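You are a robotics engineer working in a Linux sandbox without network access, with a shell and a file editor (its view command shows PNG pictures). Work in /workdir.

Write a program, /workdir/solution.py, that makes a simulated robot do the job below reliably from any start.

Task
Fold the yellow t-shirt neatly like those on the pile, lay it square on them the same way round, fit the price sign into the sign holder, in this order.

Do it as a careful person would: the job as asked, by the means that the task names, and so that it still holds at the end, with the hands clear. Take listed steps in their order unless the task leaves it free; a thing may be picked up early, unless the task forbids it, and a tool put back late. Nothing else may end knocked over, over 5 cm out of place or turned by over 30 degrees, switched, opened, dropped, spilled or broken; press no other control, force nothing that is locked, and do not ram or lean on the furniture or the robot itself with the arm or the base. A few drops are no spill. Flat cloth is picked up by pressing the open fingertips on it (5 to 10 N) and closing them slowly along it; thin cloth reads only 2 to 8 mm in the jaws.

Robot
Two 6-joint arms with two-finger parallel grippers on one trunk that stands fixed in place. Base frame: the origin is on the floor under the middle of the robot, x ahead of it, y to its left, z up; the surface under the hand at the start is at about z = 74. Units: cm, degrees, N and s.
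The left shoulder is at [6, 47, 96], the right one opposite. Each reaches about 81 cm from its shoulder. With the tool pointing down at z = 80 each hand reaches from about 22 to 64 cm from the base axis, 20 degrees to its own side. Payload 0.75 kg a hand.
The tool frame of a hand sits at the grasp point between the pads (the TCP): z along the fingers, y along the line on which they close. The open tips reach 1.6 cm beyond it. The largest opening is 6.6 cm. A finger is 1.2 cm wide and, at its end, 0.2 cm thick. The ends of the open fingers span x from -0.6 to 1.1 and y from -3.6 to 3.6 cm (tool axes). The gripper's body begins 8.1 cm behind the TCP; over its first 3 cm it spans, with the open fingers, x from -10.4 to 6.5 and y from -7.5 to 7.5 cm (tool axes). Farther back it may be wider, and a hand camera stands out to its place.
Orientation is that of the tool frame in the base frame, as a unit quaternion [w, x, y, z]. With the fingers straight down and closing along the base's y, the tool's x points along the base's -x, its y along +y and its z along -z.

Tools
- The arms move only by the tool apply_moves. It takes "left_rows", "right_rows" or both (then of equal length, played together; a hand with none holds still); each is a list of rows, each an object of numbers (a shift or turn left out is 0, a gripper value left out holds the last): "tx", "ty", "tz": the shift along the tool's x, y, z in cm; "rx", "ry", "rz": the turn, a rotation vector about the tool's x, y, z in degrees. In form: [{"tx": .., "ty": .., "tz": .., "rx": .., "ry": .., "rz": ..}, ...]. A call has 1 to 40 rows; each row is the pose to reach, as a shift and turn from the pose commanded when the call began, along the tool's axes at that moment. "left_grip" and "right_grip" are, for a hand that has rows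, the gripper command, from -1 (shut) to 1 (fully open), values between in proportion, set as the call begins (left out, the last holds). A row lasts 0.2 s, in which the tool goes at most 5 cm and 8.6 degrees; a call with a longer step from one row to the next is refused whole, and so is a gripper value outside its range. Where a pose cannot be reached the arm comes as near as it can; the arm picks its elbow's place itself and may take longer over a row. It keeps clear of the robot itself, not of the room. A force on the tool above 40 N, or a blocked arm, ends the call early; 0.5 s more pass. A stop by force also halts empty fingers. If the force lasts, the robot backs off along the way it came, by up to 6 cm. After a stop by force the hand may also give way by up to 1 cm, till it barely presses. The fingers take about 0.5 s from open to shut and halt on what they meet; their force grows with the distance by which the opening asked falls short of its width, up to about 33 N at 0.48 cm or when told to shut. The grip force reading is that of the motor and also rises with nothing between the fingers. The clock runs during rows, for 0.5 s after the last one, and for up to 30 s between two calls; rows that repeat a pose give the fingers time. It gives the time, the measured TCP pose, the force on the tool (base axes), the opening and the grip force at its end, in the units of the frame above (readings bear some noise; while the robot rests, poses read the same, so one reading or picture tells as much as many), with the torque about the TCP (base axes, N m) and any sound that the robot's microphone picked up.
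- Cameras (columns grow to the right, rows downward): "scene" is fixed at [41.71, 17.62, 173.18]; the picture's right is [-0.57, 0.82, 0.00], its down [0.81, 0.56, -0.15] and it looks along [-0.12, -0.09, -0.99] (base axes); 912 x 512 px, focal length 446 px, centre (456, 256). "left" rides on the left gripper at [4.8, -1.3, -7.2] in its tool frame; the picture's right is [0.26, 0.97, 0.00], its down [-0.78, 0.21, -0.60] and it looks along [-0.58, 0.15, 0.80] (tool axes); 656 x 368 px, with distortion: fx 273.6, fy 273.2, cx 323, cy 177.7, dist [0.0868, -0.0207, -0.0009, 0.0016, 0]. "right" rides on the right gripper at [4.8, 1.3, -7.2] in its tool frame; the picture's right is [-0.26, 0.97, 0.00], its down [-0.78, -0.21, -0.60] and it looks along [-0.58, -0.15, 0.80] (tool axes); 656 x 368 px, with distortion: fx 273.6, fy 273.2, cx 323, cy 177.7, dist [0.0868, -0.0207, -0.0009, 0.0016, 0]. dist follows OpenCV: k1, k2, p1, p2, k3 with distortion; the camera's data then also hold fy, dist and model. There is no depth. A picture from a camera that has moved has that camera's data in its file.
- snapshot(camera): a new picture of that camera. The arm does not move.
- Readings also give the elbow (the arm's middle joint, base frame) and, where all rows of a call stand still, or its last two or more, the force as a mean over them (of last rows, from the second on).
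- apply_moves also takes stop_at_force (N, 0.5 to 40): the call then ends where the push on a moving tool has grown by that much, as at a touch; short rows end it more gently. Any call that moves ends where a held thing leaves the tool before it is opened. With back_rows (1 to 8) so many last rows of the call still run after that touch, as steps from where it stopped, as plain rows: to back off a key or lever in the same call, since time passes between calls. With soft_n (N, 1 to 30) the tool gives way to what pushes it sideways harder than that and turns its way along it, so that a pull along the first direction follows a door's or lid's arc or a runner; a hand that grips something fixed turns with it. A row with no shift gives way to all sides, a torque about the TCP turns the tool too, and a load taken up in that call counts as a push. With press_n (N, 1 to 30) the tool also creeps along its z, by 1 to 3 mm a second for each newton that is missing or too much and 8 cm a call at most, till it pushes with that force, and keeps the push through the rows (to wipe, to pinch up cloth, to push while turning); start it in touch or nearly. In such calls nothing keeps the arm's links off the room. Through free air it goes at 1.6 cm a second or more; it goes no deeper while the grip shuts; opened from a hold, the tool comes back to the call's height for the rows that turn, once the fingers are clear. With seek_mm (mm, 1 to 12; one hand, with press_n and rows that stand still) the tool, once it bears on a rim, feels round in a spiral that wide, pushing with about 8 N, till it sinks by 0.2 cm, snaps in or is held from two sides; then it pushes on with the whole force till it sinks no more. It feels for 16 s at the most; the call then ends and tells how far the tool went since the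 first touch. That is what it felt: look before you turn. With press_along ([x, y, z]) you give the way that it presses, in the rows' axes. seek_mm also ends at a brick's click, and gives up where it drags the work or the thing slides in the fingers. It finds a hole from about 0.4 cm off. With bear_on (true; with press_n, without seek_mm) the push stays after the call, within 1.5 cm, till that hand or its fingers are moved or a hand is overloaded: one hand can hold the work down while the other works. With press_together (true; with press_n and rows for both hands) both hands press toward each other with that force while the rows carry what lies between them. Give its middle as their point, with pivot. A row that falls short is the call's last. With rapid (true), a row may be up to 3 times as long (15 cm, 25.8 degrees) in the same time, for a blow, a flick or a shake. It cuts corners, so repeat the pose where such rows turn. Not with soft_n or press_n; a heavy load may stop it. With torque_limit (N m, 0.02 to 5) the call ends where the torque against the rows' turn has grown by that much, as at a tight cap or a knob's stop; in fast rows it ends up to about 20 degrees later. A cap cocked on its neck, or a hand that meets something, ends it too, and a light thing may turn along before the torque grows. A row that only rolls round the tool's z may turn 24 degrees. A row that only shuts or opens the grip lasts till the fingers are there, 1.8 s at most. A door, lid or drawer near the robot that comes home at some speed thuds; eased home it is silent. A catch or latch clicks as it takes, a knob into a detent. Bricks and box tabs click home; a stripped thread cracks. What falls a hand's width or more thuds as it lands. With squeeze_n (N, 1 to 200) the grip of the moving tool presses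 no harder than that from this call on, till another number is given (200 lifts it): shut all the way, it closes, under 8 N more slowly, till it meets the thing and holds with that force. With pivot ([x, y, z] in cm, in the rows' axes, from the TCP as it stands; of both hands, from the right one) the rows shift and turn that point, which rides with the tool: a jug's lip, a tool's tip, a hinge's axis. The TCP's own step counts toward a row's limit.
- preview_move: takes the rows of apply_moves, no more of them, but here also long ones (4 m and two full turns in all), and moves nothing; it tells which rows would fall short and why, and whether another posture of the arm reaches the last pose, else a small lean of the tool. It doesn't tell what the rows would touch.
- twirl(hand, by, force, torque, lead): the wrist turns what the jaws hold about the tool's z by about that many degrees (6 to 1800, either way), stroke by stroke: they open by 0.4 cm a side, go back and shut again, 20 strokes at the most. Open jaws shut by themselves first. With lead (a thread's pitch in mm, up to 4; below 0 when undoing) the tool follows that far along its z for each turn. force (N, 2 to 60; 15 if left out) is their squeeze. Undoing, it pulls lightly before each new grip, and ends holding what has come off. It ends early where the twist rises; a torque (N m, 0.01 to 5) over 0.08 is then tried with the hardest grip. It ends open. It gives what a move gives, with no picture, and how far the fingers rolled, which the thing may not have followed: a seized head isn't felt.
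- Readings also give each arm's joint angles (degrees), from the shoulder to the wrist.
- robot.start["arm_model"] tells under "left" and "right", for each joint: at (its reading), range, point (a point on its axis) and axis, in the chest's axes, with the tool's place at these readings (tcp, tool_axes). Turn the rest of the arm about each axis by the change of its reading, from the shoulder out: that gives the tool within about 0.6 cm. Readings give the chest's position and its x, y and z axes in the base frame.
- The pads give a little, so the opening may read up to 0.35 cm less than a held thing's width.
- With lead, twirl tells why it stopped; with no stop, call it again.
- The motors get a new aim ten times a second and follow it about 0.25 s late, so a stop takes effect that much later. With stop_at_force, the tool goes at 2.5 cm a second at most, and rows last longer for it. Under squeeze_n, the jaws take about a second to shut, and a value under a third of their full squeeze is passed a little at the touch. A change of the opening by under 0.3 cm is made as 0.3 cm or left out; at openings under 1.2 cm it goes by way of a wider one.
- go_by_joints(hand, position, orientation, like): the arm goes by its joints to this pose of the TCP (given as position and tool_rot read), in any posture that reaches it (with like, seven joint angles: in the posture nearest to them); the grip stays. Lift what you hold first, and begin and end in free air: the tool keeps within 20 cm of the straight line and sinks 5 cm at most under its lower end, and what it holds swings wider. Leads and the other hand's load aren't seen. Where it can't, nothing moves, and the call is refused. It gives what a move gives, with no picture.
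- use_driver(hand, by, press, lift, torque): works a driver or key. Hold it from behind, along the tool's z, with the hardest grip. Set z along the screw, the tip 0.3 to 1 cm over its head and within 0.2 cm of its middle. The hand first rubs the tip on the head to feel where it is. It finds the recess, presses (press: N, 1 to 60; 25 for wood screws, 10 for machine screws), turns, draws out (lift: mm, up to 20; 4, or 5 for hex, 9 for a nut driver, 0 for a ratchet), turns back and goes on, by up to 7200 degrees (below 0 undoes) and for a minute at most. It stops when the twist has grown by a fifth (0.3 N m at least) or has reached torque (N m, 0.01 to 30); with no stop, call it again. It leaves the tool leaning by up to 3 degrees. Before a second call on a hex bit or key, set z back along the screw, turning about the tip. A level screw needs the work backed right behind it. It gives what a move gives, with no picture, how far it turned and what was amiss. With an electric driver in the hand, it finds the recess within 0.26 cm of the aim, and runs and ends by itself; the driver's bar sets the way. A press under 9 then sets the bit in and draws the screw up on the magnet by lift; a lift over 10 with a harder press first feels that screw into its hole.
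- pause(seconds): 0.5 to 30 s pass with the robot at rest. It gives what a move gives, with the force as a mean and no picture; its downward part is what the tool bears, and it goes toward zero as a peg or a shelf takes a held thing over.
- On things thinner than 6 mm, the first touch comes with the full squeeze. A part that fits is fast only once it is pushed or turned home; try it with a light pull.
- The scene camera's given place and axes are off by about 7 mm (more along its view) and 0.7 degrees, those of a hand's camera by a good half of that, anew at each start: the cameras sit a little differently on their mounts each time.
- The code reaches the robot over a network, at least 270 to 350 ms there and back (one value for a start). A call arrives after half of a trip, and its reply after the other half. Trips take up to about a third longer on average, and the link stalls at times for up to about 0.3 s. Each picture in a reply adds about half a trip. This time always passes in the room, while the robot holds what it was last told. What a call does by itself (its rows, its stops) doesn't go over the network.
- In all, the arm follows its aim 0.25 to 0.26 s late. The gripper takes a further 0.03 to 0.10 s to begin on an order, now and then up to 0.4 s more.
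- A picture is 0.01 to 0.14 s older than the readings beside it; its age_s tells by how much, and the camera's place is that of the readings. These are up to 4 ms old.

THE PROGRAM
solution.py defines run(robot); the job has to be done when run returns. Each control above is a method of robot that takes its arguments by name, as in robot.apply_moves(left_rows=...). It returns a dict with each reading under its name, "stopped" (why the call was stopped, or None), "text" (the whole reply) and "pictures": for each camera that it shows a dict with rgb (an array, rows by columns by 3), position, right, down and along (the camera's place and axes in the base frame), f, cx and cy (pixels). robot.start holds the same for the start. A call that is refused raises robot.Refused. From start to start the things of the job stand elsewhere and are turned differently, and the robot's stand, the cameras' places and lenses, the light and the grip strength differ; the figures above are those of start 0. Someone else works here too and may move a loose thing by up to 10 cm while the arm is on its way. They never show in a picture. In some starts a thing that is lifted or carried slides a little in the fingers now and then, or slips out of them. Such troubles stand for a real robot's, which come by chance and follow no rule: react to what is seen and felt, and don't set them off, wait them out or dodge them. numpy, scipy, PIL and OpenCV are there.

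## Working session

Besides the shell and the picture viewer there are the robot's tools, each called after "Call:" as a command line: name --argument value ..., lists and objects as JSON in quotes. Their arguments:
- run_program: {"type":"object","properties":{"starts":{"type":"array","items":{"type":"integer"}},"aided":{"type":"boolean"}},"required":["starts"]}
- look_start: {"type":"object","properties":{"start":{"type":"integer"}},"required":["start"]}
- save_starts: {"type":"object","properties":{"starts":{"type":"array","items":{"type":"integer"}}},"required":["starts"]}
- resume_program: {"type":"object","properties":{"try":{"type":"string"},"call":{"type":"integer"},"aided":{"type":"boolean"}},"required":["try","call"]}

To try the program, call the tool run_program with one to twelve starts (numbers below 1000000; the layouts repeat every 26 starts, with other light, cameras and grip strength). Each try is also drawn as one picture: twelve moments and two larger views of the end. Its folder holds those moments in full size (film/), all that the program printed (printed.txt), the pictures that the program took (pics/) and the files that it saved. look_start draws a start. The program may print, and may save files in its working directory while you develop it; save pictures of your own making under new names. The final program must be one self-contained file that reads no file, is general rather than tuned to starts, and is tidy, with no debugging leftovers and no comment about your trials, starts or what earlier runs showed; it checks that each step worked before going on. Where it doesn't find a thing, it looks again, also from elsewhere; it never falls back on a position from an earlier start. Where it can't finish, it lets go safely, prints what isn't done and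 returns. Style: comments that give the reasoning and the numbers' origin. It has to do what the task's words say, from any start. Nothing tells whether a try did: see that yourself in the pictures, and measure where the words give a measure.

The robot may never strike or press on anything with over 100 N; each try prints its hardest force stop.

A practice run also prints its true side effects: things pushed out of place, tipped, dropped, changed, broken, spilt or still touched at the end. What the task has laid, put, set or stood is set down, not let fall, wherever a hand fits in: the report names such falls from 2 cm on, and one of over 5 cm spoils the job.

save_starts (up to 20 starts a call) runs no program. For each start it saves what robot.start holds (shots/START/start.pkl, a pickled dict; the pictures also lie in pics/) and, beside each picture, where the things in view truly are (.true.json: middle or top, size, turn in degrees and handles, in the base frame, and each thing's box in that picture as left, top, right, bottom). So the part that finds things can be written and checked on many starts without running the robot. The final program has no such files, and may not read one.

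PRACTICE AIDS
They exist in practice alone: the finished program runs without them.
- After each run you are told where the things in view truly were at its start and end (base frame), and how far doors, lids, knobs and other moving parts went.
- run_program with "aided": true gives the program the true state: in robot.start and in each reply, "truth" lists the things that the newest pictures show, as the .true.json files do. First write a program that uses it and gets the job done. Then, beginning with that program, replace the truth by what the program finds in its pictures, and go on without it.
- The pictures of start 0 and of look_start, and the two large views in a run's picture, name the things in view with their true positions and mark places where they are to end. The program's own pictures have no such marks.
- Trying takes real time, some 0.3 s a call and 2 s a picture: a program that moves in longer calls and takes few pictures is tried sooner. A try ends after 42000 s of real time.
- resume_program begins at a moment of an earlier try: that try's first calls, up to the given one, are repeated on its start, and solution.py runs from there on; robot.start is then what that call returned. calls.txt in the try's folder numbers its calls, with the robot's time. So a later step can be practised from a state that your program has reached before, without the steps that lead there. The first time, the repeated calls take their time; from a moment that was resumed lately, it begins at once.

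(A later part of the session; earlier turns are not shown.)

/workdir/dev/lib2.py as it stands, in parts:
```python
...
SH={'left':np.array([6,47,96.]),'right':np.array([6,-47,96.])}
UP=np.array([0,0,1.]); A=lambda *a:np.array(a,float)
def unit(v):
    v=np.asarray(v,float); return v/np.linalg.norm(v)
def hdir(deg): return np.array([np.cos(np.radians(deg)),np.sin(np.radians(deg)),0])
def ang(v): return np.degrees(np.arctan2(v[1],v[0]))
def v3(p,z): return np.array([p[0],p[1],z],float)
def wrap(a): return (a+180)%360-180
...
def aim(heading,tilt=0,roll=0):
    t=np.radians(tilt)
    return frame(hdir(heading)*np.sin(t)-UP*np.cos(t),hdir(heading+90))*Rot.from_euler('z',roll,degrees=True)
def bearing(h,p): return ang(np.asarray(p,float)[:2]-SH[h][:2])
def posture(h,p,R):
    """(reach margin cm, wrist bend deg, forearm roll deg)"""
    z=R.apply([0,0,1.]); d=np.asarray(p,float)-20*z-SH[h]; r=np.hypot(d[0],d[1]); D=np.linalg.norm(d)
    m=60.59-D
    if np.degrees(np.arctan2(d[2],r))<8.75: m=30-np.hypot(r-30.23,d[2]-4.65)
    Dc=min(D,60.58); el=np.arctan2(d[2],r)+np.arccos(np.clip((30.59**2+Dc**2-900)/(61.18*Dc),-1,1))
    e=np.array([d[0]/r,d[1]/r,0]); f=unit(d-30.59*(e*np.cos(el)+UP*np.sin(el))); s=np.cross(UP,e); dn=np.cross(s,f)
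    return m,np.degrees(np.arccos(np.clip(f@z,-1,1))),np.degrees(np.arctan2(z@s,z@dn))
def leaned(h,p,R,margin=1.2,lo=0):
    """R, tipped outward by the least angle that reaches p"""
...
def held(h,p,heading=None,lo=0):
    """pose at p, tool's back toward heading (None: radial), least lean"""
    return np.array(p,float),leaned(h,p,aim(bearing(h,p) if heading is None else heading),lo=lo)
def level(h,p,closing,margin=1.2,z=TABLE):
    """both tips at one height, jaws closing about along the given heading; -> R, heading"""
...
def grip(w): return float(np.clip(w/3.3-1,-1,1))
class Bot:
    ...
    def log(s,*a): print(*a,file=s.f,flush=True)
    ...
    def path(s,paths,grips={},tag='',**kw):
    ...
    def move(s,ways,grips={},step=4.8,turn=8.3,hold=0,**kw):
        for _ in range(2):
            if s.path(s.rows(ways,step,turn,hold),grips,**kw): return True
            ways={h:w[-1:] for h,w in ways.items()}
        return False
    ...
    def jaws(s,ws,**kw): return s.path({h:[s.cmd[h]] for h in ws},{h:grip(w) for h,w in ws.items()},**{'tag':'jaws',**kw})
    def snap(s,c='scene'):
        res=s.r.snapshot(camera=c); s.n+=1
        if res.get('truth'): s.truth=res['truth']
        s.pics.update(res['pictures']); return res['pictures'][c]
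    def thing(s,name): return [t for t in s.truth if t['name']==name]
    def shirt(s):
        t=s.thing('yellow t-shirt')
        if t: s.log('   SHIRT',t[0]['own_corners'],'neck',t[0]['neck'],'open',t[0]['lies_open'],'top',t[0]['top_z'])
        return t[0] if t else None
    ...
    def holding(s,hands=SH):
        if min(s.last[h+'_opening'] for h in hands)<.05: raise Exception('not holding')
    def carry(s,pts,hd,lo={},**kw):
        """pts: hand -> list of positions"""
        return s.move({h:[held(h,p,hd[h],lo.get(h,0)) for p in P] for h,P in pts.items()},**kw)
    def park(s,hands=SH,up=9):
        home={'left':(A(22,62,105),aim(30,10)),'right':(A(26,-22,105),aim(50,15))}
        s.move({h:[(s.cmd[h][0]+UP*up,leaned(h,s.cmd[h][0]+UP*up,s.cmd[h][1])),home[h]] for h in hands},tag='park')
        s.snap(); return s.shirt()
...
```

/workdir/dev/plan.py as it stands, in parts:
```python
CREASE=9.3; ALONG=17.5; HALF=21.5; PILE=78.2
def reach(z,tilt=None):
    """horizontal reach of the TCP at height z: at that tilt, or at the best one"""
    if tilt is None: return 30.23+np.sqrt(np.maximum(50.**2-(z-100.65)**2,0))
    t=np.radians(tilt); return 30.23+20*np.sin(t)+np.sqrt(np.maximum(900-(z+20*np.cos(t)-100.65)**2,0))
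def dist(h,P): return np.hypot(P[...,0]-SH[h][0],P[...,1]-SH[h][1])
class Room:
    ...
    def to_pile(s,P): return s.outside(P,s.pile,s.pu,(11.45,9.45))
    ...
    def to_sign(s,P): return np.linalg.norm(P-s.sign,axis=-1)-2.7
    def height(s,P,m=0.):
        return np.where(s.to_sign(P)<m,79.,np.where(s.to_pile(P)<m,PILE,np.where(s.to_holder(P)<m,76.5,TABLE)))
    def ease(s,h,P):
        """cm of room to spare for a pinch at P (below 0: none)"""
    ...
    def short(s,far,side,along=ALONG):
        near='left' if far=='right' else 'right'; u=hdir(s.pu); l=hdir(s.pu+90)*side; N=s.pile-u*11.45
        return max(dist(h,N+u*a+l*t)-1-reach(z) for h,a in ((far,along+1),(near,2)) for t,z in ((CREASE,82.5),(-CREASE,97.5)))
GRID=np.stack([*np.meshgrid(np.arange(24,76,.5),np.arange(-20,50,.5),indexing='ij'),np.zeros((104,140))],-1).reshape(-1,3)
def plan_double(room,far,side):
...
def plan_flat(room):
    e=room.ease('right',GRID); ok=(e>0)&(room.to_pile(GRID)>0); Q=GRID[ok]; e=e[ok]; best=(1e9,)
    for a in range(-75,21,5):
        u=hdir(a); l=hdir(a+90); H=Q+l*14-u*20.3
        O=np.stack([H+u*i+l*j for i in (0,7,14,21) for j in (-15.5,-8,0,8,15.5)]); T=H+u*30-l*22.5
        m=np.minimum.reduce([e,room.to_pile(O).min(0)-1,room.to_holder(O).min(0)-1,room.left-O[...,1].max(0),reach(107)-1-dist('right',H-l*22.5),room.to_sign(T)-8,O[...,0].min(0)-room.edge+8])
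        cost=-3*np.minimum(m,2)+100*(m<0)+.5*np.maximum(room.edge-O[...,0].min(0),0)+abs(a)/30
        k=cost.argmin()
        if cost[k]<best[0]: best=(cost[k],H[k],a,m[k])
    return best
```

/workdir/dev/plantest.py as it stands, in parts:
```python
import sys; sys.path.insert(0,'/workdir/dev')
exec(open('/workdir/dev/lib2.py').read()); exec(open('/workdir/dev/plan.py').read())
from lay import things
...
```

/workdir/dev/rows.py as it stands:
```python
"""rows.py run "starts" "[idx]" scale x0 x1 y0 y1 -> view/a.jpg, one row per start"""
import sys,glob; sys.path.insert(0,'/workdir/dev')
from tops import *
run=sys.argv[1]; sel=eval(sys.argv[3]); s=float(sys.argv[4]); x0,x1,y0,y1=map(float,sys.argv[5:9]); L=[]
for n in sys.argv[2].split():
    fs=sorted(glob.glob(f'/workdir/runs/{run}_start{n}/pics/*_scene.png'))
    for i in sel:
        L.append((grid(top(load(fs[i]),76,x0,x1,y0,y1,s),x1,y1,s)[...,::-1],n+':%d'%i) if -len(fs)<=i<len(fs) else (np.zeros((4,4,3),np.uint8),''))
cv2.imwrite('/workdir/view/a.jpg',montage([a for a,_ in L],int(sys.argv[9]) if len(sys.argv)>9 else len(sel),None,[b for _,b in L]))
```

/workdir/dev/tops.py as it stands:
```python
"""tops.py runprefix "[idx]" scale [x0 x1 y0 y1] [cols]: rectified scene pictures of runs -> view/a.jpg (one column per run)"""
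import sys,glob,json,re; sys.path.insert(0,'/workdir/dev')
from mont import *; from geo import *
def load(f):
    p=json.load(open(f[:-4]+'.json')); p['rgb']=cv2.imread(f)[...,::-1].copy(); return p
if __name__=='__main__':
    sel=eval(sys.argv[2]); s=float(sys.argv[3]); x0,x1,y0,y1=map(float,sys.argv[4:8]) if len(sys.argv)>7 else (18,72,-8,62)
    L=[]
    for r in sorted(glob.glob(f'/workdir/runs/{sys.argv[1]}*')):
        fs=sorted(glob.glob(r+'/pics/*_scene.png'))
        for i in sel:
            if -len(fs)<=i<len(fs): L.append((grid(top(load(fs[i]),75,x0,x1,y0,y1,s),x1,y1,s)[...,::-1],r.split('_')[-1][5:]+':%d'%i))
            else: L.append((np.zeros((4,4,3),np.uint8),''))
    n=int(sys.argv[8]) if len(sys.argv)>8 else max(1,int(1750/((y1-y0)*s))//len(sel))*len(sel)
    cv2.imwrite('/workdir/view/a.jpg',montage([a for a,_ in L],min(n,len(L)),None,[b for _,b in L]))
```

```bash
cd /workdir; python3 - <<'E'
s=open('dev/plan.py').read()
s=s.replace("room.to_sign(T)-8,O[...,0].min(0)-room.edge+8])","room.to_sign(T)-8,O[...,0].min(0)-room.edge+8,reach(82)-dist('left',H+u*30+l*22.5),room.ease('left',Q+l*28)])")
open('dev/plan.py','w').write(s)
E
cat > dev/e11.py <<'E'
def pinch(b,spots,width=4.0,above=7,force=6):
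    """spots: hand -> (point on the surface, closing heading)"""
    W={}; hd={}
    for h,(p,closing) in spots.items():
        R,hd[h]=level(h,p,closing,margin=1.,z=p[2]); t=R.apply([0,0,1.]); q=p-1.6*t+UP*0.5*np.hypot(*t[:2])
        W[h]=[(q+UP*k,leaned(h,q+UP*k,R,.6)) for k in (above,2.4,.7)]
    b.move({h:w[:2] for h,w in W.items()},{h:grip(width) for h in W},tag='over')
    e={h:b.pose(h)[0]-b.cmd[h][0] for h in W}
    b.move({h:[(w[2][0]-e[h]*A(1,1,0)-UP*.4,w[2][1])] for h,w in W.items()},step=.8,tag='down')
    for h in W:
        kw=dict(press_n=force,press_along=[float(x) for x in b.cmd[h][1].inv().apply(-UP)])
        b.path({h:[b.cmd[h]]*5},tag='press',**kw)
        b.path({h:[b.cmd[h]]},{h:-1},tag='shut',**kw)
    b.holding(W)
    return hd
def spread(b,room):
    hx,hy=room.holder[:2]
    t=b.shirt(); o=np.array(t['own_corners']); c=np.array(t['centre'])
    e=room.ease('right',GRID); k=(np.linalg.norm(GRID-A(hx+3,min(hy+24,16),0),axis=1)+100*(room.to_pile(GRID)<0)-5*np.minimum(e,2.5)).argmin(); T=GRID[k][:2]; a=ang(o[2]-c); b.log('T',T,e[k])
    p=v3(c,77); _,R=held('left',p)
    b.move({'right':[(A(26,-22,105),aim(50,15))],'left':[(p+UP*14,leaned('left',p+UP*14,R))]})
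    b.go('left',(p,R),tag='in'); b.jaws({'left':1.4})
    q=v3(T-11.0*hdir(-100)[:2],77.5); RT=Rot.from_euler('z',-100-a,degrees=True)*aim(bearing('left',p),0)
    b.go('left',(q,RT),tag='slide'); b.jaws({'left':4.3})
    t=b.park(['left'],14); o=np.array(t['own_corners']); c=np.array(t['centre'])
    pr=o[2][:2]-unit((o[2]-c)[:2])*0.8; d=unit((o[3]-c)[:2]); pl=o[3][:2]+d*0.2
    b.move({'right':[held('right',v3(pr,92))],'left':[held('left',v3(pl,92))]})
    pinch(b,{'right':(v3(pr,74.2),bearing('right',pr)+90),'left':(v3(pl,74.2),ang(d)+90)})
    hd={'left':None,'right':None}; S=22.3
    b.move({'right':[held('right',A(42,8,z),lo=15) for z in (84,92,99)],'left':[held('left',A(44,22,110),lo=20),held('left',A(43,19,125),lo=50),held('left',A(42,16,139),lo=84)]},hold=2,tag='hang'); b.holding()
    b.path({h:[(b.cmd[h][0]+A(dx,0,0),leaned(h,b.cmd[h][0]+A(dx,0,0),b.cmd[h][1])) for dx in (4,6,2,-3,-6,-2,3,6,2,0,0,0)] for h in SH},tag='shake',rapid=True)
    _,H,U,m=plan_flat(room); u=hdir(U); l=hdir(U+90); b.log('flat',H,U,m)
    def at(s,z): return H+u*s-l*S+UP*max(z,83),H+u*s+l*S+UP*z
    b.move({'right':[held('right',A(40,4,108),lo=15),held('right',at(2,116)[0],lo=15)],'left':[held('left',A(50,33,132),lo=66),held('left',at(2,115)[1],lo=20)]},hold=3,tag='level'); b.holding()
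    P=[at(s,z) for s,z in [(0,109),(0,107.5),(6,104),(26,84),(29,81)]]
    b.carry({'right':[p[0] for p in P],'left':[p[1] for p in P]},hd,lo={'right':15},step=3,tag='layfwd'); b.holding()
    b.jaws({h:4 for h in SH})
    return b.park(),U
def double(b,room,t,far,side):
    o=np.array(t['own_corners']); o[:,2]=0; l=unit(o[0]-o[1]); u=A(l[1],-l[0],0); w=np.linalg.norm(o[0]-o[1]); b.log('hem',w,ang(u))
    if w<27: raise Exception('hem short')
    Q=(o[0]+o[1])/2+u*20.3+UP*74.2; S=13.8; P={'right':Q-l*S,'left':Q+l*S}
    b.move({h:[held(h,v3(P[h],90))] for h in SH})
    hd=pinch(b,{h:(P[h],ang(u)) for h in SH},3.5); a0=ang(u)
    _,F,U,m=plan_double(room,far,side); u=hdir(U); l=hdir(U+90); b.log('double',F,U,m)
    def go(P,**kw):
        b.move({'right':[held('right',v3(c-hdir(k+90)*S,z),lo=15) for c,k,z in P],'left':[held('left',v3(c+hdir(k+90)*S,z),hd['left']+k-a0) for c,k,z in P]},**kw)
    z0=float(room.height(np.stack([F+l*S,F-l*S]),3).max()); z1=float(room.height(np.stack([F+u*20+l*j for j in(-9,0,9)])).mean())
    go([(Q+hdir(a0)*3,a0,88),(Q+hdir(a0)*6,a0,105)],step=3.5,tag='up')
    go([(F+u*22,U,z1+28)],step=3.5,hold=3,tag='over'); b.holding(); b.snap(); b.shirt()
    go([(F+u*22,U,z1+23.5),(F+u*2,U,z0+5.5),(F,U,z0+4)],step=2.5,tag='layback')
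    F=v3((b.pose('left')[0]+b.pose('right')[0])/2,0)
    b.jaws({h:3.5 for h in SH})
    return b.park(),F,U
def place(b,room,t,F,U,far,side):
    near='left' if far=='right' else 'right'; n=v3(t['neck'],0); u=hdir(U); l=hdir(U+90); b.log('neck',(n-F)@u,(n-F)@l,'hem',[np.round([(v3(c,0)-F)@u,(v3(c,0)-F)@l],1) for c in t['own_corners']])
    P={near:F+l*side*CREASE+u*1.5,far:F+u*ALONG+l*((n-F)@l+side*CREASE)}
    P={h:v3(p,float(room.height(p))+.4) for h,p in P.items()}
    b.move({h:[held(h,v3(P[h],92))] for h in SH})
    pinch(b,{h:(P[h],U+bearing(h,room.pile)+90-room.pu) for h in SH},4)
    span=np.linalg.norm((P[far]-P[near])[:2]); u1=hdir(room.pu); l1=hdir(room.pu+90)*side; N=room.pile-u1*9.7; B=v3(P[near],0)
    def pose(h,p,k):
        hd=bearing(h,p); s=1 if h=='right' else -1
        if h==far and s*wrap(hd-k)<40:
            for d in (40,35,30,25,20):
                q=held(h,p,k+s*d,lo=15)
                if s*wrap(hd-k)<d and posture(h,*q)[0]>.5 and 0: return q
        return held(h,p,lo=15)
    def go(W,**kw): return b.move({near:[pose(near,v3(c,z),k) for c,k,z in W],far:[pose(far,v3(c+hdir(k)*span,z),k) for c,k,z in W]},**kw)
    a0=ang(P[far]-P[near]); a=room.pu
    go([(B-l*side*1,a0,86),(B-l*side*5,a0,100),(B-l*side*2,(a0+a)/2,117)],step=3.5,tag='up'); b.holding()
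    go([(N+l1*5,a,117)],step=3,hold=4,tag='over'); b.holding(); b.snap(); b.shirt()
    go([(N+l1*5.5,a,PILE+34.5),(N+l1*1,a,PILE+30.5),(N-l1*10.5,a,PILE+19.5)],step=2.5,tag='lay1'); b.snap(); b.shirt()
    go([(N+l1*7,a,PILE+5),(N+l1*9.5,a,PILE+4)],step=2.5,tag='lay2')
    b.jaws({h:2.5 for h in SH}); b.park()
def main(b):
    pile=max(b.thing('folded yellow t-shirt'),key=lambda t:t['centre'][2])
    room=Room(b.thing('sign holder')[0]['top'],b.thing('price sign')[0]['centre'],pile['centre'],pile['yaw']+90)
    far,side=min((('left',-1),('right',-1),('right',1)),key=lambda k:room.short(*k)+(k[1]>0)*2); b.log(far,side,room.short(far,side))
    t,U=spread(b,room); t,F,U=double(b,room,t,far,side); place(b,room,t,F,U,far,side)
E
cat dev/lib2.py dev/plan.py dev/e11.py > solution.py; sed -i 's/raise Exception(.hem short.)/b.log("hem short")/' solution.py; timeout 200 python3 dev/mock.py 0 7 22 11 | cut -c1-600; cat dev/lib2.py dev/plan.py dev/e11.py > solution.py; grep -v '^\[' /tmp/mock/log.txt | cut -c1-200
```

```text
0 ok 110.6 ['REACH  right -10.1', 'REACH over right -12.5', 'REACH down right -13.3', 'REACH press right -13.3', 'REACH shut right -13.3', 'REACH hang right -10.6', 'REACH  right -36.6', 'REACH over right -37.7', 'REACH down right -38.3', 'REACH press right -38.3', 'REACH shut right -38.3', 'REACH up right -40.5', 'REACH over right -37.4']
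7 ok 111.4 ['REACH  right -4.1', 'REACH over right -6.9', 'REACH down right -7.8', 'REACH press right -7.8', 'REACH shut right -7.8', 'REACH hang right -5.3', 'REACH  right -26.4', 'REACH over right -28.0', 'REACH down right -28.6', 'REACH press right -28.6', 'REACH shut right -28.6', 'REACH up right -29.5', 'REACH over right -26.9', 'REACH over right -1.6', 'REACH down right -2.6', 'REACH press right -2.6', 'REACH shut right -2.6', 'REACH up right -2.0', 'REACH lay2 right -2.5', 'REACH jaws right -2.5', 'REACH park right -1.0']
22 ok 117.6 ['REACH  right -11.2', 'REACH over right -13.5', 'REACH down right -14.3', 'REACH press right -14.3', 'REACH shut right -14.3', 'REACH hang right -11.5', 'REACH  right -42.0', 'REACH over right -43.0', 'REACH down right -43.6', 'REACH press right -43.6', 'REACH shut right -43.6', 'REACH up right -46.9', 'REACH over right -43.5', 'REACH  right -8.7', 'REACH over right -11.2', 'REACH down right -12.0', 'REACH press right -12.0', 'REACH shut right -12.0', 'REACH up right -12.9', 'REACH over right -9.7', 'REACH lay1 right -8.9', 'REACH lay2 right -7.8', 'REACH jaws right -0.6']
11 ok 116.6 ['REACH  right -9.7', 'REACH over right -12.1', 'REACH down right -12.9', 'REACH press right -12.9', 'REACH shut right -12.9', 'REACH hang right -9.9', 'REACH  right -33.5', 'REACH over right -34.7', 'REACH down right -35.3', 'REACH press right -35.3', 'REACH shut right -35.3', 'REACH up right -36.9', 'REACH over right -34.2', 'REACH  right -5.3', 'REACH over right -8.0', 'REACH down right -8.8', 'REACH press right -8.8', 'REACH shut right -8.8', 'REACH up right -10.6', 'REACH over right -9.1', 'REACH lay1 right -4.0', 'REACH lay2 right -3.0']
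right -1 -2.410099740362412
   SHIRT [[45.1, 30.4, 74.2], [51.6, 33.5, 74.2], [59.6, 24.1, 74.1], [45.8, 39.5, 74.1]] neck [61.0, 32.4, 74.5] open 0.19 top 84.4
T [40.  14.5] 2.5290871534589288
   SHIRT [[45.1, 30.4, 74.2], [51.6, 33.5, 74.2], [59.6, 24.1, 74.1], [45.8, 39.5, 74.1]] neck [61.0, 32.4, 74.5] open 0.19 top 84.4
   REACH  right -9.7
   REACH over right -12.1
   REACH down right -12.9
   REACH press right -12.9
   REACH shut right -12.9
   REACH hang right -9.9
flat [41.17603373 35.04972873  0.        ] -50 2.0437197442929023
   SHIRT [[45.1, 30.4, 74.2], [51.6, 33.5, 74.2], [59.6, 24.1, 74.1], [45.8, 39.5, 74.1]] neck [61.0, 32.4, 74.5] open 0.19 top 84.4
hem 7.201388754955533 115.4975514933378
hem short
   REACH  right -33.5
   REACH over right -34.7
   REACH down right -35.3
   REACH press right -35.3
   REACH shut right -35.3
double [43.11811401 29.83426086  0.        ] -55 1.5
   REACH up right -36.9
   REACH over right -34.2
   SHIRT [[45.1, 30.4, 74.2], [51.6, 33.5, 74.2], [59.6, 24.1, 74.1], [45.8, 39.5, 74.1]] neck [61.0, 32.4, 74.5] open 0.19 top 84.4
   SHIRT [[45.1, 30.4, 74.2], [51.6, 33.5, 74.2], [59.6, 24.1, 74.1], [45.8, 39.5, 74.1]] neck [61.0, 32.4, 74.5] open 0.19 top 84.4
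neck 8.157289570537197 16.121757871349047 hem [array([0.7, 2. ]), array([1.9, 9.1]), array([14.2, 10.2]), array([-6.4,  7.7])]
   REACH  right -5.3
   REACH over right -8.0
   REACH down right -8.8
   REACH press right -8.8
   REACH shut right -8.8
   REACH up right -10.6
   REACH over right -9.1
   SHIRT [[45.1, 30.4, 74.2], [51.6, 33.5, 74.2], [59.6, 24.1, 74.1], [45.8, 39.5, 74.1]] neck [61.0, 32.4, 74.5] open 0.19 top 84.4
   REACH lay1 right -4.0
   SHIRT [[45.1, 30.4, 74.2], [51.6, 33.5, 74.2], [59.6, 24.1, 74.1], [45.8, 39.5, 74.1]] neck [61.0, 32.4, 74.5] open 0.19 top 84.4
   REACH lay2 right -3.0
   SHIRT [[45.1, 30.4, 74.2], [51.6, 33.5, 74.2], [59.6, 24.1, 74.1], [45.8, 39.5, 74.1]] neck [61.0, 32.4, 74.5] open 0.19 top 84.4
```

Call:
run_program --starts '[7,22,11,16,24,10]' --aided true

```text
start 7: the program ran to its end; ended at 131 s after 54 calls; force stops 0; side effects: none; picture: runs/016_start7/film.png
truly, at the start (base frame, cm): yellow t-shirt middle [61.1, 19.9, 77.2], its own corners (two of the hem, then the upper outer ends) [[53.1, 17.6, 74.2], [59.8, 20.1, 74.2], [66.9, 10.1, 74.1], [54.6, 26.6, 74.1]], the middle of its top edge [69.1, 18.2, 74.5], 19% lying open; price sign middle [34.3, -19.8, 76.5], turned -118.0 degrees; sign holder top [38.5, -14.0, 74.6], turned -90.0 degrees; folded yellow t-shirt middle [59.7, -13.0, 77.1], turned -108.0 degrees; folded yellow t-shirt middle [59.5, -12.5, 75.0], turned -111.0 degrees; lacquer tin middle [46.0, -41.0, 77.1], turned 0.0 degrees
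truly, at the end (base frame, cm): yellow t-shirt middle [54.8, -11.6, 79.0], its own corners (two of the hem, then the upper outer ends) [[65.6, -11.9, 78.4], [62.3, -17.9, 78.3], [51.0, -20.9, 78.2], [56.3, 1.6, 74.4]], the middle of its top edge [53.0, -13.3, 80.5], 32% lying open; price sign middle [34.3, -19.8, 76.5], turned -118.0 degrees; sign holder top [38.5, -14.0, 74.6], turned -90.0 degrees; lacquer tin middle [46.0, -41.0, 77.1], turned 0.0 degrees; striped napkin middle [50.9, 56.3, 76.5], its own corners [[43.1, 57.8, 74.1], [47.0, 50.0, 74.2], [46.5, 47.2, 74.1], [61.1, 60.6, 75.0]], 19% lying open; folded yellow t-shirt middle [59.4, -14.3, 77.1], turned -107.0 degrees

start 22: the program ran to its end; ended at 97 s after 45 calls; force stops 0; side effects: none; picture: runs/016_start22/film.png
truly, at the start (base frame, cm): yellow t-shirt middle [62.4, 34.2, 77.2], its own corners (two of the hem, then the upper outer ends) [[54.2, 35.8, 74.2], [61.3, 35.0, 74.2], [63.1, 22.8, 74.1], [59.7, 43.2, 74.1]], the middle of its top edge [68.7, 29.1, 74.5], 19% lying open; price sign middle [34.7, -16.5, 76.5], turned -102.0 degrees; sign holder top [38.5, -4.0, 74.6], turned -90.0 degrees; lacquer tin middle [46.0, -31.0, 77.1], turned 0.0 degrees; folded yellow t-shirt middle [60.7, -5.4, 77.1], turned -97.0 degrees; folded yellow t-shirt middle [60.5, -5.7, 75.0], turned -100.0 degrees; lacquer tin middle [47.0, -41.0, 77.1], turned 0.0 degrees; cinnamon tin middle [70.0, 55.0, 76.3], turned -90.0 degrees; striped napkin middle [50.9, 66.3, 76.5], its own corners [[43.0, 67.8, 74.1], [47.0, 60.0, 74.2], [46.5, 57.3, 74.1], [61.0, 70.6, 75.0]], 19% lying open; chocolate pack middle [70.0, 60.5, 76.5], turned 0.0 degrees
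truly, at the end (base frame, cm): yellow t-shirt middle [48.4, 19.1, 74.8], its own corners (two of the hem, then the upper outer ends) [[64.8, 23.8, 76.0], [40.7, 2.9, 74.2], [33.4, 9.3, 74.7], [64.9, 29.6, 74.9]], the middle of its top edge [54.2, 9.1, 74.3], 50% lying open; price sign middle [34.7, -16.5, 76.5], turned -102.0 degrees; sign holder top [38.5, -4.0, 74.6], turned -90.0 degrees; folded yellow t-shirt middle [60.5, -5.7, 75.0], turned -100.0 degrees; folded yellow t-shirt middle [60.7, -5.4, 77.1], turned -97.0 degrees; lacquer tin middle [46.0, -31.0, 77.1], turned 0.0 degrees
EXC Exception('not holding')

start 11: the program ran to its end; ended at 137 s after 53 calls; force stops 0; side effects: none; picture: runs/016_start11/film.png
truly, at the start (base frame, cm): yellow t-shirt middle [52.9, 33.4, 77.2], its own corners (two of the hem, then the upper outer ends) [[45.1, 30.4, 74.2], [51.6, 33.5, 74.2], [59.6, 24.1, 74.1], [45.8, 39.5, 74.1]], the middle of its top edge [61.0, 32.4, 74.5], 19% lying open; price sign middle [38.1, -16.8, 76.5], turned -93.0 degrees; sign holder top [38.5, -4.0, 74.6], turned -90.0 degrees; folded yellow t-shirt middle [57.9, -4.0, 77.1], turned -88.0 degrees; folded yellow t-shirt middle [57.7, -3.7, 75.0], turned -91.0 degrees; lacquer tin middle [46.0, -31.0, 77.1], turned 0.0 degrees; lacquer tin middle [47.0, -41.0, 77.1], turned 0.0 degrees
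truly, at the end (base frame, cm): yellow t-shirt middle [53.9, -4.1, 78.4], its own corners (two of the hem, then the upper outer ends) [[48.9, -2.4, 78.3], [50.2, -0.1, 78.3], [59.7, -14.1, 75.0], [55.5, -0.9, 78.7]], the middle of its top edge [69.0, -7.8, 78.3], 41% lying open; price sign middle [38.1, -16.8, 76.5], turned -93.0 degrees; sign holder top [38.5, -4.0, 74.6], turned -90.0 degrees; folded yellow t-shirt middle [57.9, -4.0, 77.1], turned -88.0 degrees; folded yellow t-shirt middle [57.7, -3.7, 75.0], turned -91.0 degrees; lacquer tin middle [46.0, -31.0, 77.1], turned 0.0 degrees; ink tin middle [80.0, -15.5, 77.1], turned -90.0 degrees; lacquer tin middle [47.0, -41.0, 77.1], turned 0.0 degrees; lacquer tin middle [45.5, -51.0, 77.1], turned 0.0 degrees; ink tin middle [95.0, -14.0, 77.1], turned -90.0 degrees; striped napkin middle [50.9, 66.3, 76.5], its own corners [[43.0, 67.8, 74.1], [47.0, 60.0, 74.2], [46.5, 57.3, 74.1], [61.0, 70.6, 75.0]], 19% lying open; ink tin middle [96.0, -1.0, 77.1], turned -90.0 degrees

start 16: the program ran to its end; ended at 137 s after 53 calls; force stops 0; side effects: none; picture: runs/016_start16/film.png
truly, at the start (base frame, cm): yellow t-shirt middle [57.1, 33.7, 77.2], its own corners (two of the hem, then the upper outer ends) [[49.6, 30.0, 74.2], [55.8, 33.7, 74.2], [64.6, 25.2, 74.1], [49.5, 39.1, 74.1]], the middle of its top edge [65.2, 33.5, 74.5], 19% lying open; price sign middle [32.4, -7.5, 76.5], turned -120.0 degrees; sign holder top [33.5, 1.0, 74.6], turned -90.0 degrees; folded yellow t-shirt middle [56.0, -2.8, 77.1], turned -91.0 degrees; folded yellow t-shirt middle [55.9, -2.7, 75.0], turned -94.0 degrees; lacquer tin middle [41.0, -26.0, 77.1], turned 0.0 degrees; lacquer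 tin middle [42.0, -36.0, 77.1], turned 0.0 degrees
truly, at the end (base frame, cm): yellow t-shirt middle [56.4, -2.1, 79.3], its own corners (two of the hem, then the upper outer ends) [[61.5, 2.9, 80.2], [58.2, -7.2, 78.5], [57.2, -6.2, 78.3], [63.6, 5.7, 78.5]], the middle of its top edge [67.6, -4.1, 78.4], 34% lying open; price sign middle [32.4, -7.5, 76.5], turned -120.0 degrees; sign holder top [33.5, 1.0, 74.6], turned -90.0 degrees; lacquer tin middle [41.0, -26.0, 77.1], turned 0.0 degrees; lacquer tin middle [42.0, -36.0, 77.1], turned 0.0 degrees; striped napkin middle [45.9, 71.3, 76.5], its own corners [[38.1, 72.8, 74.1], [42.1, 65.0, 74.2], [41.5, 62.2, 74.1], [56.1, 75.6, 75.0]], 19% lying open; lacquer tin middle [40.5, -46.0, 77.1], turned 0.0 degrees

start 24: the program ran to its end; ended at 131 s after 52 calls; force stops 0; side effects: none; picture: runs/016_start24/film.png
truly, at the start (base frame, cm): yellow t-shirt middle [50.4, 37.1, 77.2], its own corners (two of the hem, then the upper outer ends) [[42.1, 37.0, 74.2], [49.2, 37.7, 74.2], [53.4, 26.1, 74.1], [46.0, 45.3, 74.1]], the middle of its top edge [57.7, 33.3, 74.5], 19% lying open; price sign middle [44.4, -10.8, 76.5], turned -124.0 degrees; sign holder top [33.5, 1.0, 74.6], turned -90.0 degrees; folded yellow t-shirt middle [55.8, 6.0, 77.1], turned -88.0 degrees; lacquer tin middle [41.0, -26.0, 77.1], turned 0.0 degrees; folded yellow t-shirt middle [55.7, 6.4, 75.0], turned -90.0 degrees; lacquer tin middle [42.0, -36.0, 77.1], turned 0.0 degrees
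truly, at the end (base frame, cm): yellow t-shirt middle [53.7, 5.2, 79.7], its own corners (two of the hem, then the upper outer ends) [[62.2, 0.8, 78.3], [61.0, -0.6, 79.1], [54.6, 5.3, 80.9], [54.9, 5.0, 78.9]], the middle of its top edge [65.2, 6.9, 80.0], 25% lying open; price sign middle [44.4, -10.8, 76.5], turned -124.0 degrees; sign holder top [33.5, 1.0, 74.6], turned -90.0 degrees; lacquer tin middle [41.0, -26.0, 77.1], turned 0.0 degrees; lacquer tin middle [42.0, -36.0, 77.1], turned 0.0 degrees; striped napkin middle [45.9, 71.3, 76.5], its own corners [[38.1, 72.8, 74.1], [42.1, 65.0, 74.2], [41.5, 62.2, 74.1], [56.1, 75.6, 75.0]], 19% lying open; lacquer tin middle [40.5, -46.0, 77.1], turned 0.0 degrees

start 10: the program ran to its end; ended at 78 s after 28 calls; force stops 0; side effects: fair pile is still touched; fair tee is still touched; picture: runs/016_start10/film.png
truly, at the start (base frame, cm): yellow t-shirt middle [62.5, 32.0, 77.2], its own corners (two of the hem, then the upper outer ends) [[54.5, 29.6, 74.2], [61.2, 32.2, 74.2], [68.5, 22.3, 74.1], [55.9, 38.6, 74.1]], the middle of its top edge [70.5, 30.5, 74.5], 19% lying open; price sign middle [38.0, -10.9, 76.5], turned -93.0 degrees; sign holder top [38.5, -4.0, 74.6], turned -90.0 degrees; folded yellow t-shirt middle [55.5, -2.1, 77.1], turned -68.0 degrees; folded yellow t-shirt middle [55.2, -1.8, 75.0], turned -70.0 degrees; lacquer tin middle [46.0, -31.0, 77.1], turned 0.0 degrees
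truly, at the end (base frame, cm): yellow t-shirt middle [57.3, 22.7, 75.1], its own corners (two of the hem, then the upper outer ends) [[54.0, 45.2, 74.2], [33.3, 24.7, 75.2], [49.3, 0.6, 78.3], [75.7, 31.1, 76.2]], the middle of its top edge [58.7, 18.6, 74.2], 64% lying open; price sign middle [38.0, -10.9, 76.5], turned -93.0 degrees; folded yellow t-shirt middle [54.8, -0.5, 75.0], turned -72.0 degrees; folded yellow t-shirt middle [55.1, -0.8, 76.8], turned -70.0 degrees; cinnamon tin middle [70.0, 55.0, 76.3], turned -90.0 degrees; chocolate pack middle [70.0, 60.5, 76.5], turned 0.0 degrees; ink tin middle [96.5, 13.0, 77.1], turned -90.0 degrees; striped napkin middle [50.9, 66.3, 76.5], its own corners [[43.1, 67.8, 74.1], [47.1, 60.0, 74.2], [46.5, 57.2, 74.1], [61.1, 70.6, 75.0]], 19% lying open; ink tin middle [80.0, -15.5, 77.1], turned -90.0 degrees; ink tin middle [96.0, -1.0, 77.1], turned -90.0 degrees; lacquer tin middle [46.0, -31.0, 77.1], turned 0.0 degrees
EXC Exception('not holding')
```

```bash
cd /workdir; python3 dev/rows.py 016 "7 11 16 24" "[2,4,6,-1]" 5 22 80 -28 58; for n in 7 22 11 16 24 10; do echo == $n; grep -v '^\[\|SHIRT' runs/016_start$n/log.txt | grep -v '^  File\|^    \|Trace' | cut -c1-200; done
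```

```text
== 7
right 1 -2.600099675533002
T [41.5 10. ] 5.6508209637131275
flat [30.7 20.   0. ] 0 2.4316259585458724
hem 31.03353025358217 -7.033416459694943
double [ 42.93034983 -11.92866242   0.        ] 25 1.6233564223362684
neck 1.1675113725408885 -4.2517693017128435 hem [array([19. , 11.4]), array([ 10.4, -13.1]), array([  5.2, -21.2]), array([ 1.7, 16. ])]
== 22
right -1 -0.8507616373428846
T [40.  14.5] 2.5290871534589288
flat [41.04522728 33.75376259  0.        ] -45 1.9525547216847947
hem 31.340229737511496 -52.91071945877443
double [43.11811401 26.33426086  0.        ] -55 1.5
neck 20.166988634756493 -0.3141168661539667 hem [array([14.2, 16.8]), array([ 17.5, -14.9]), array([  8.1, -17.2]), array([ 9.5, 20.2])]
Exception: not holding

== 11
right -1 -2.410099740362412
T [40.  14.5] 2.5290871534589288
flat [41.17603373 35.04972873  0.        ] -50 2.0437197442929023
hem 30.621887596946078 -53.76628016183838
double [43.11811401 29.83426086  0.        ] -55 1.5
neck 19.84983058901673 -1.141906558057984 hem [array([16.2, 14.6]), array([ 13.8, -15.5]), array([  8.7, -18.1]), array([ 9.4, 19.1])]
   REACH up right -0.5
   REACH up right -0.5
== 16
right -1 -2.8869931431878655
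T [35.5 15. ] 2.5142035836292367
flat [25.2 26.   0. ] 0 1.6644956207231143
hem 30.91035425225664 -1.483054577475065
double [37.62421332 31.47792477  0.        ] -50 1.5
neck 20.101349524336786 1.9112488850082368 hem [array([16.4, 15.6]), array([ 14.8, -16.5]), array([ 12.6, -22. ]), array([ 7.7, 21.2])]
   REACH up right -0.6
   REACH up right -0.6
== 24
left -1 -1.8374097246043561
T [35.5 15. ] 2.5142035836292367
flat [39.10915831 37.31470374  0.        ] -65 2.0975277219788193
hem 31.33209217399949 -73.87877367490219
double [29.68945159 29.26461069  0.        ] 5 1.4627907967664242
neck 20.148408066850084 -1.4716495410560877 hem [array([17. , 15.4]), array([15.9, -9. ]), array([  8.4, -21.6]), array([ 9.8, 20.2])]
== 10
right -1 -2.2634046889586585
T [40.  14.5] 2.5290871534589288
flat [36.40128361 33.11173028  0.        ] -35 2.1094131381248475
hem 29.133142638582612 -45.27813266729636
Exception: not holding
```

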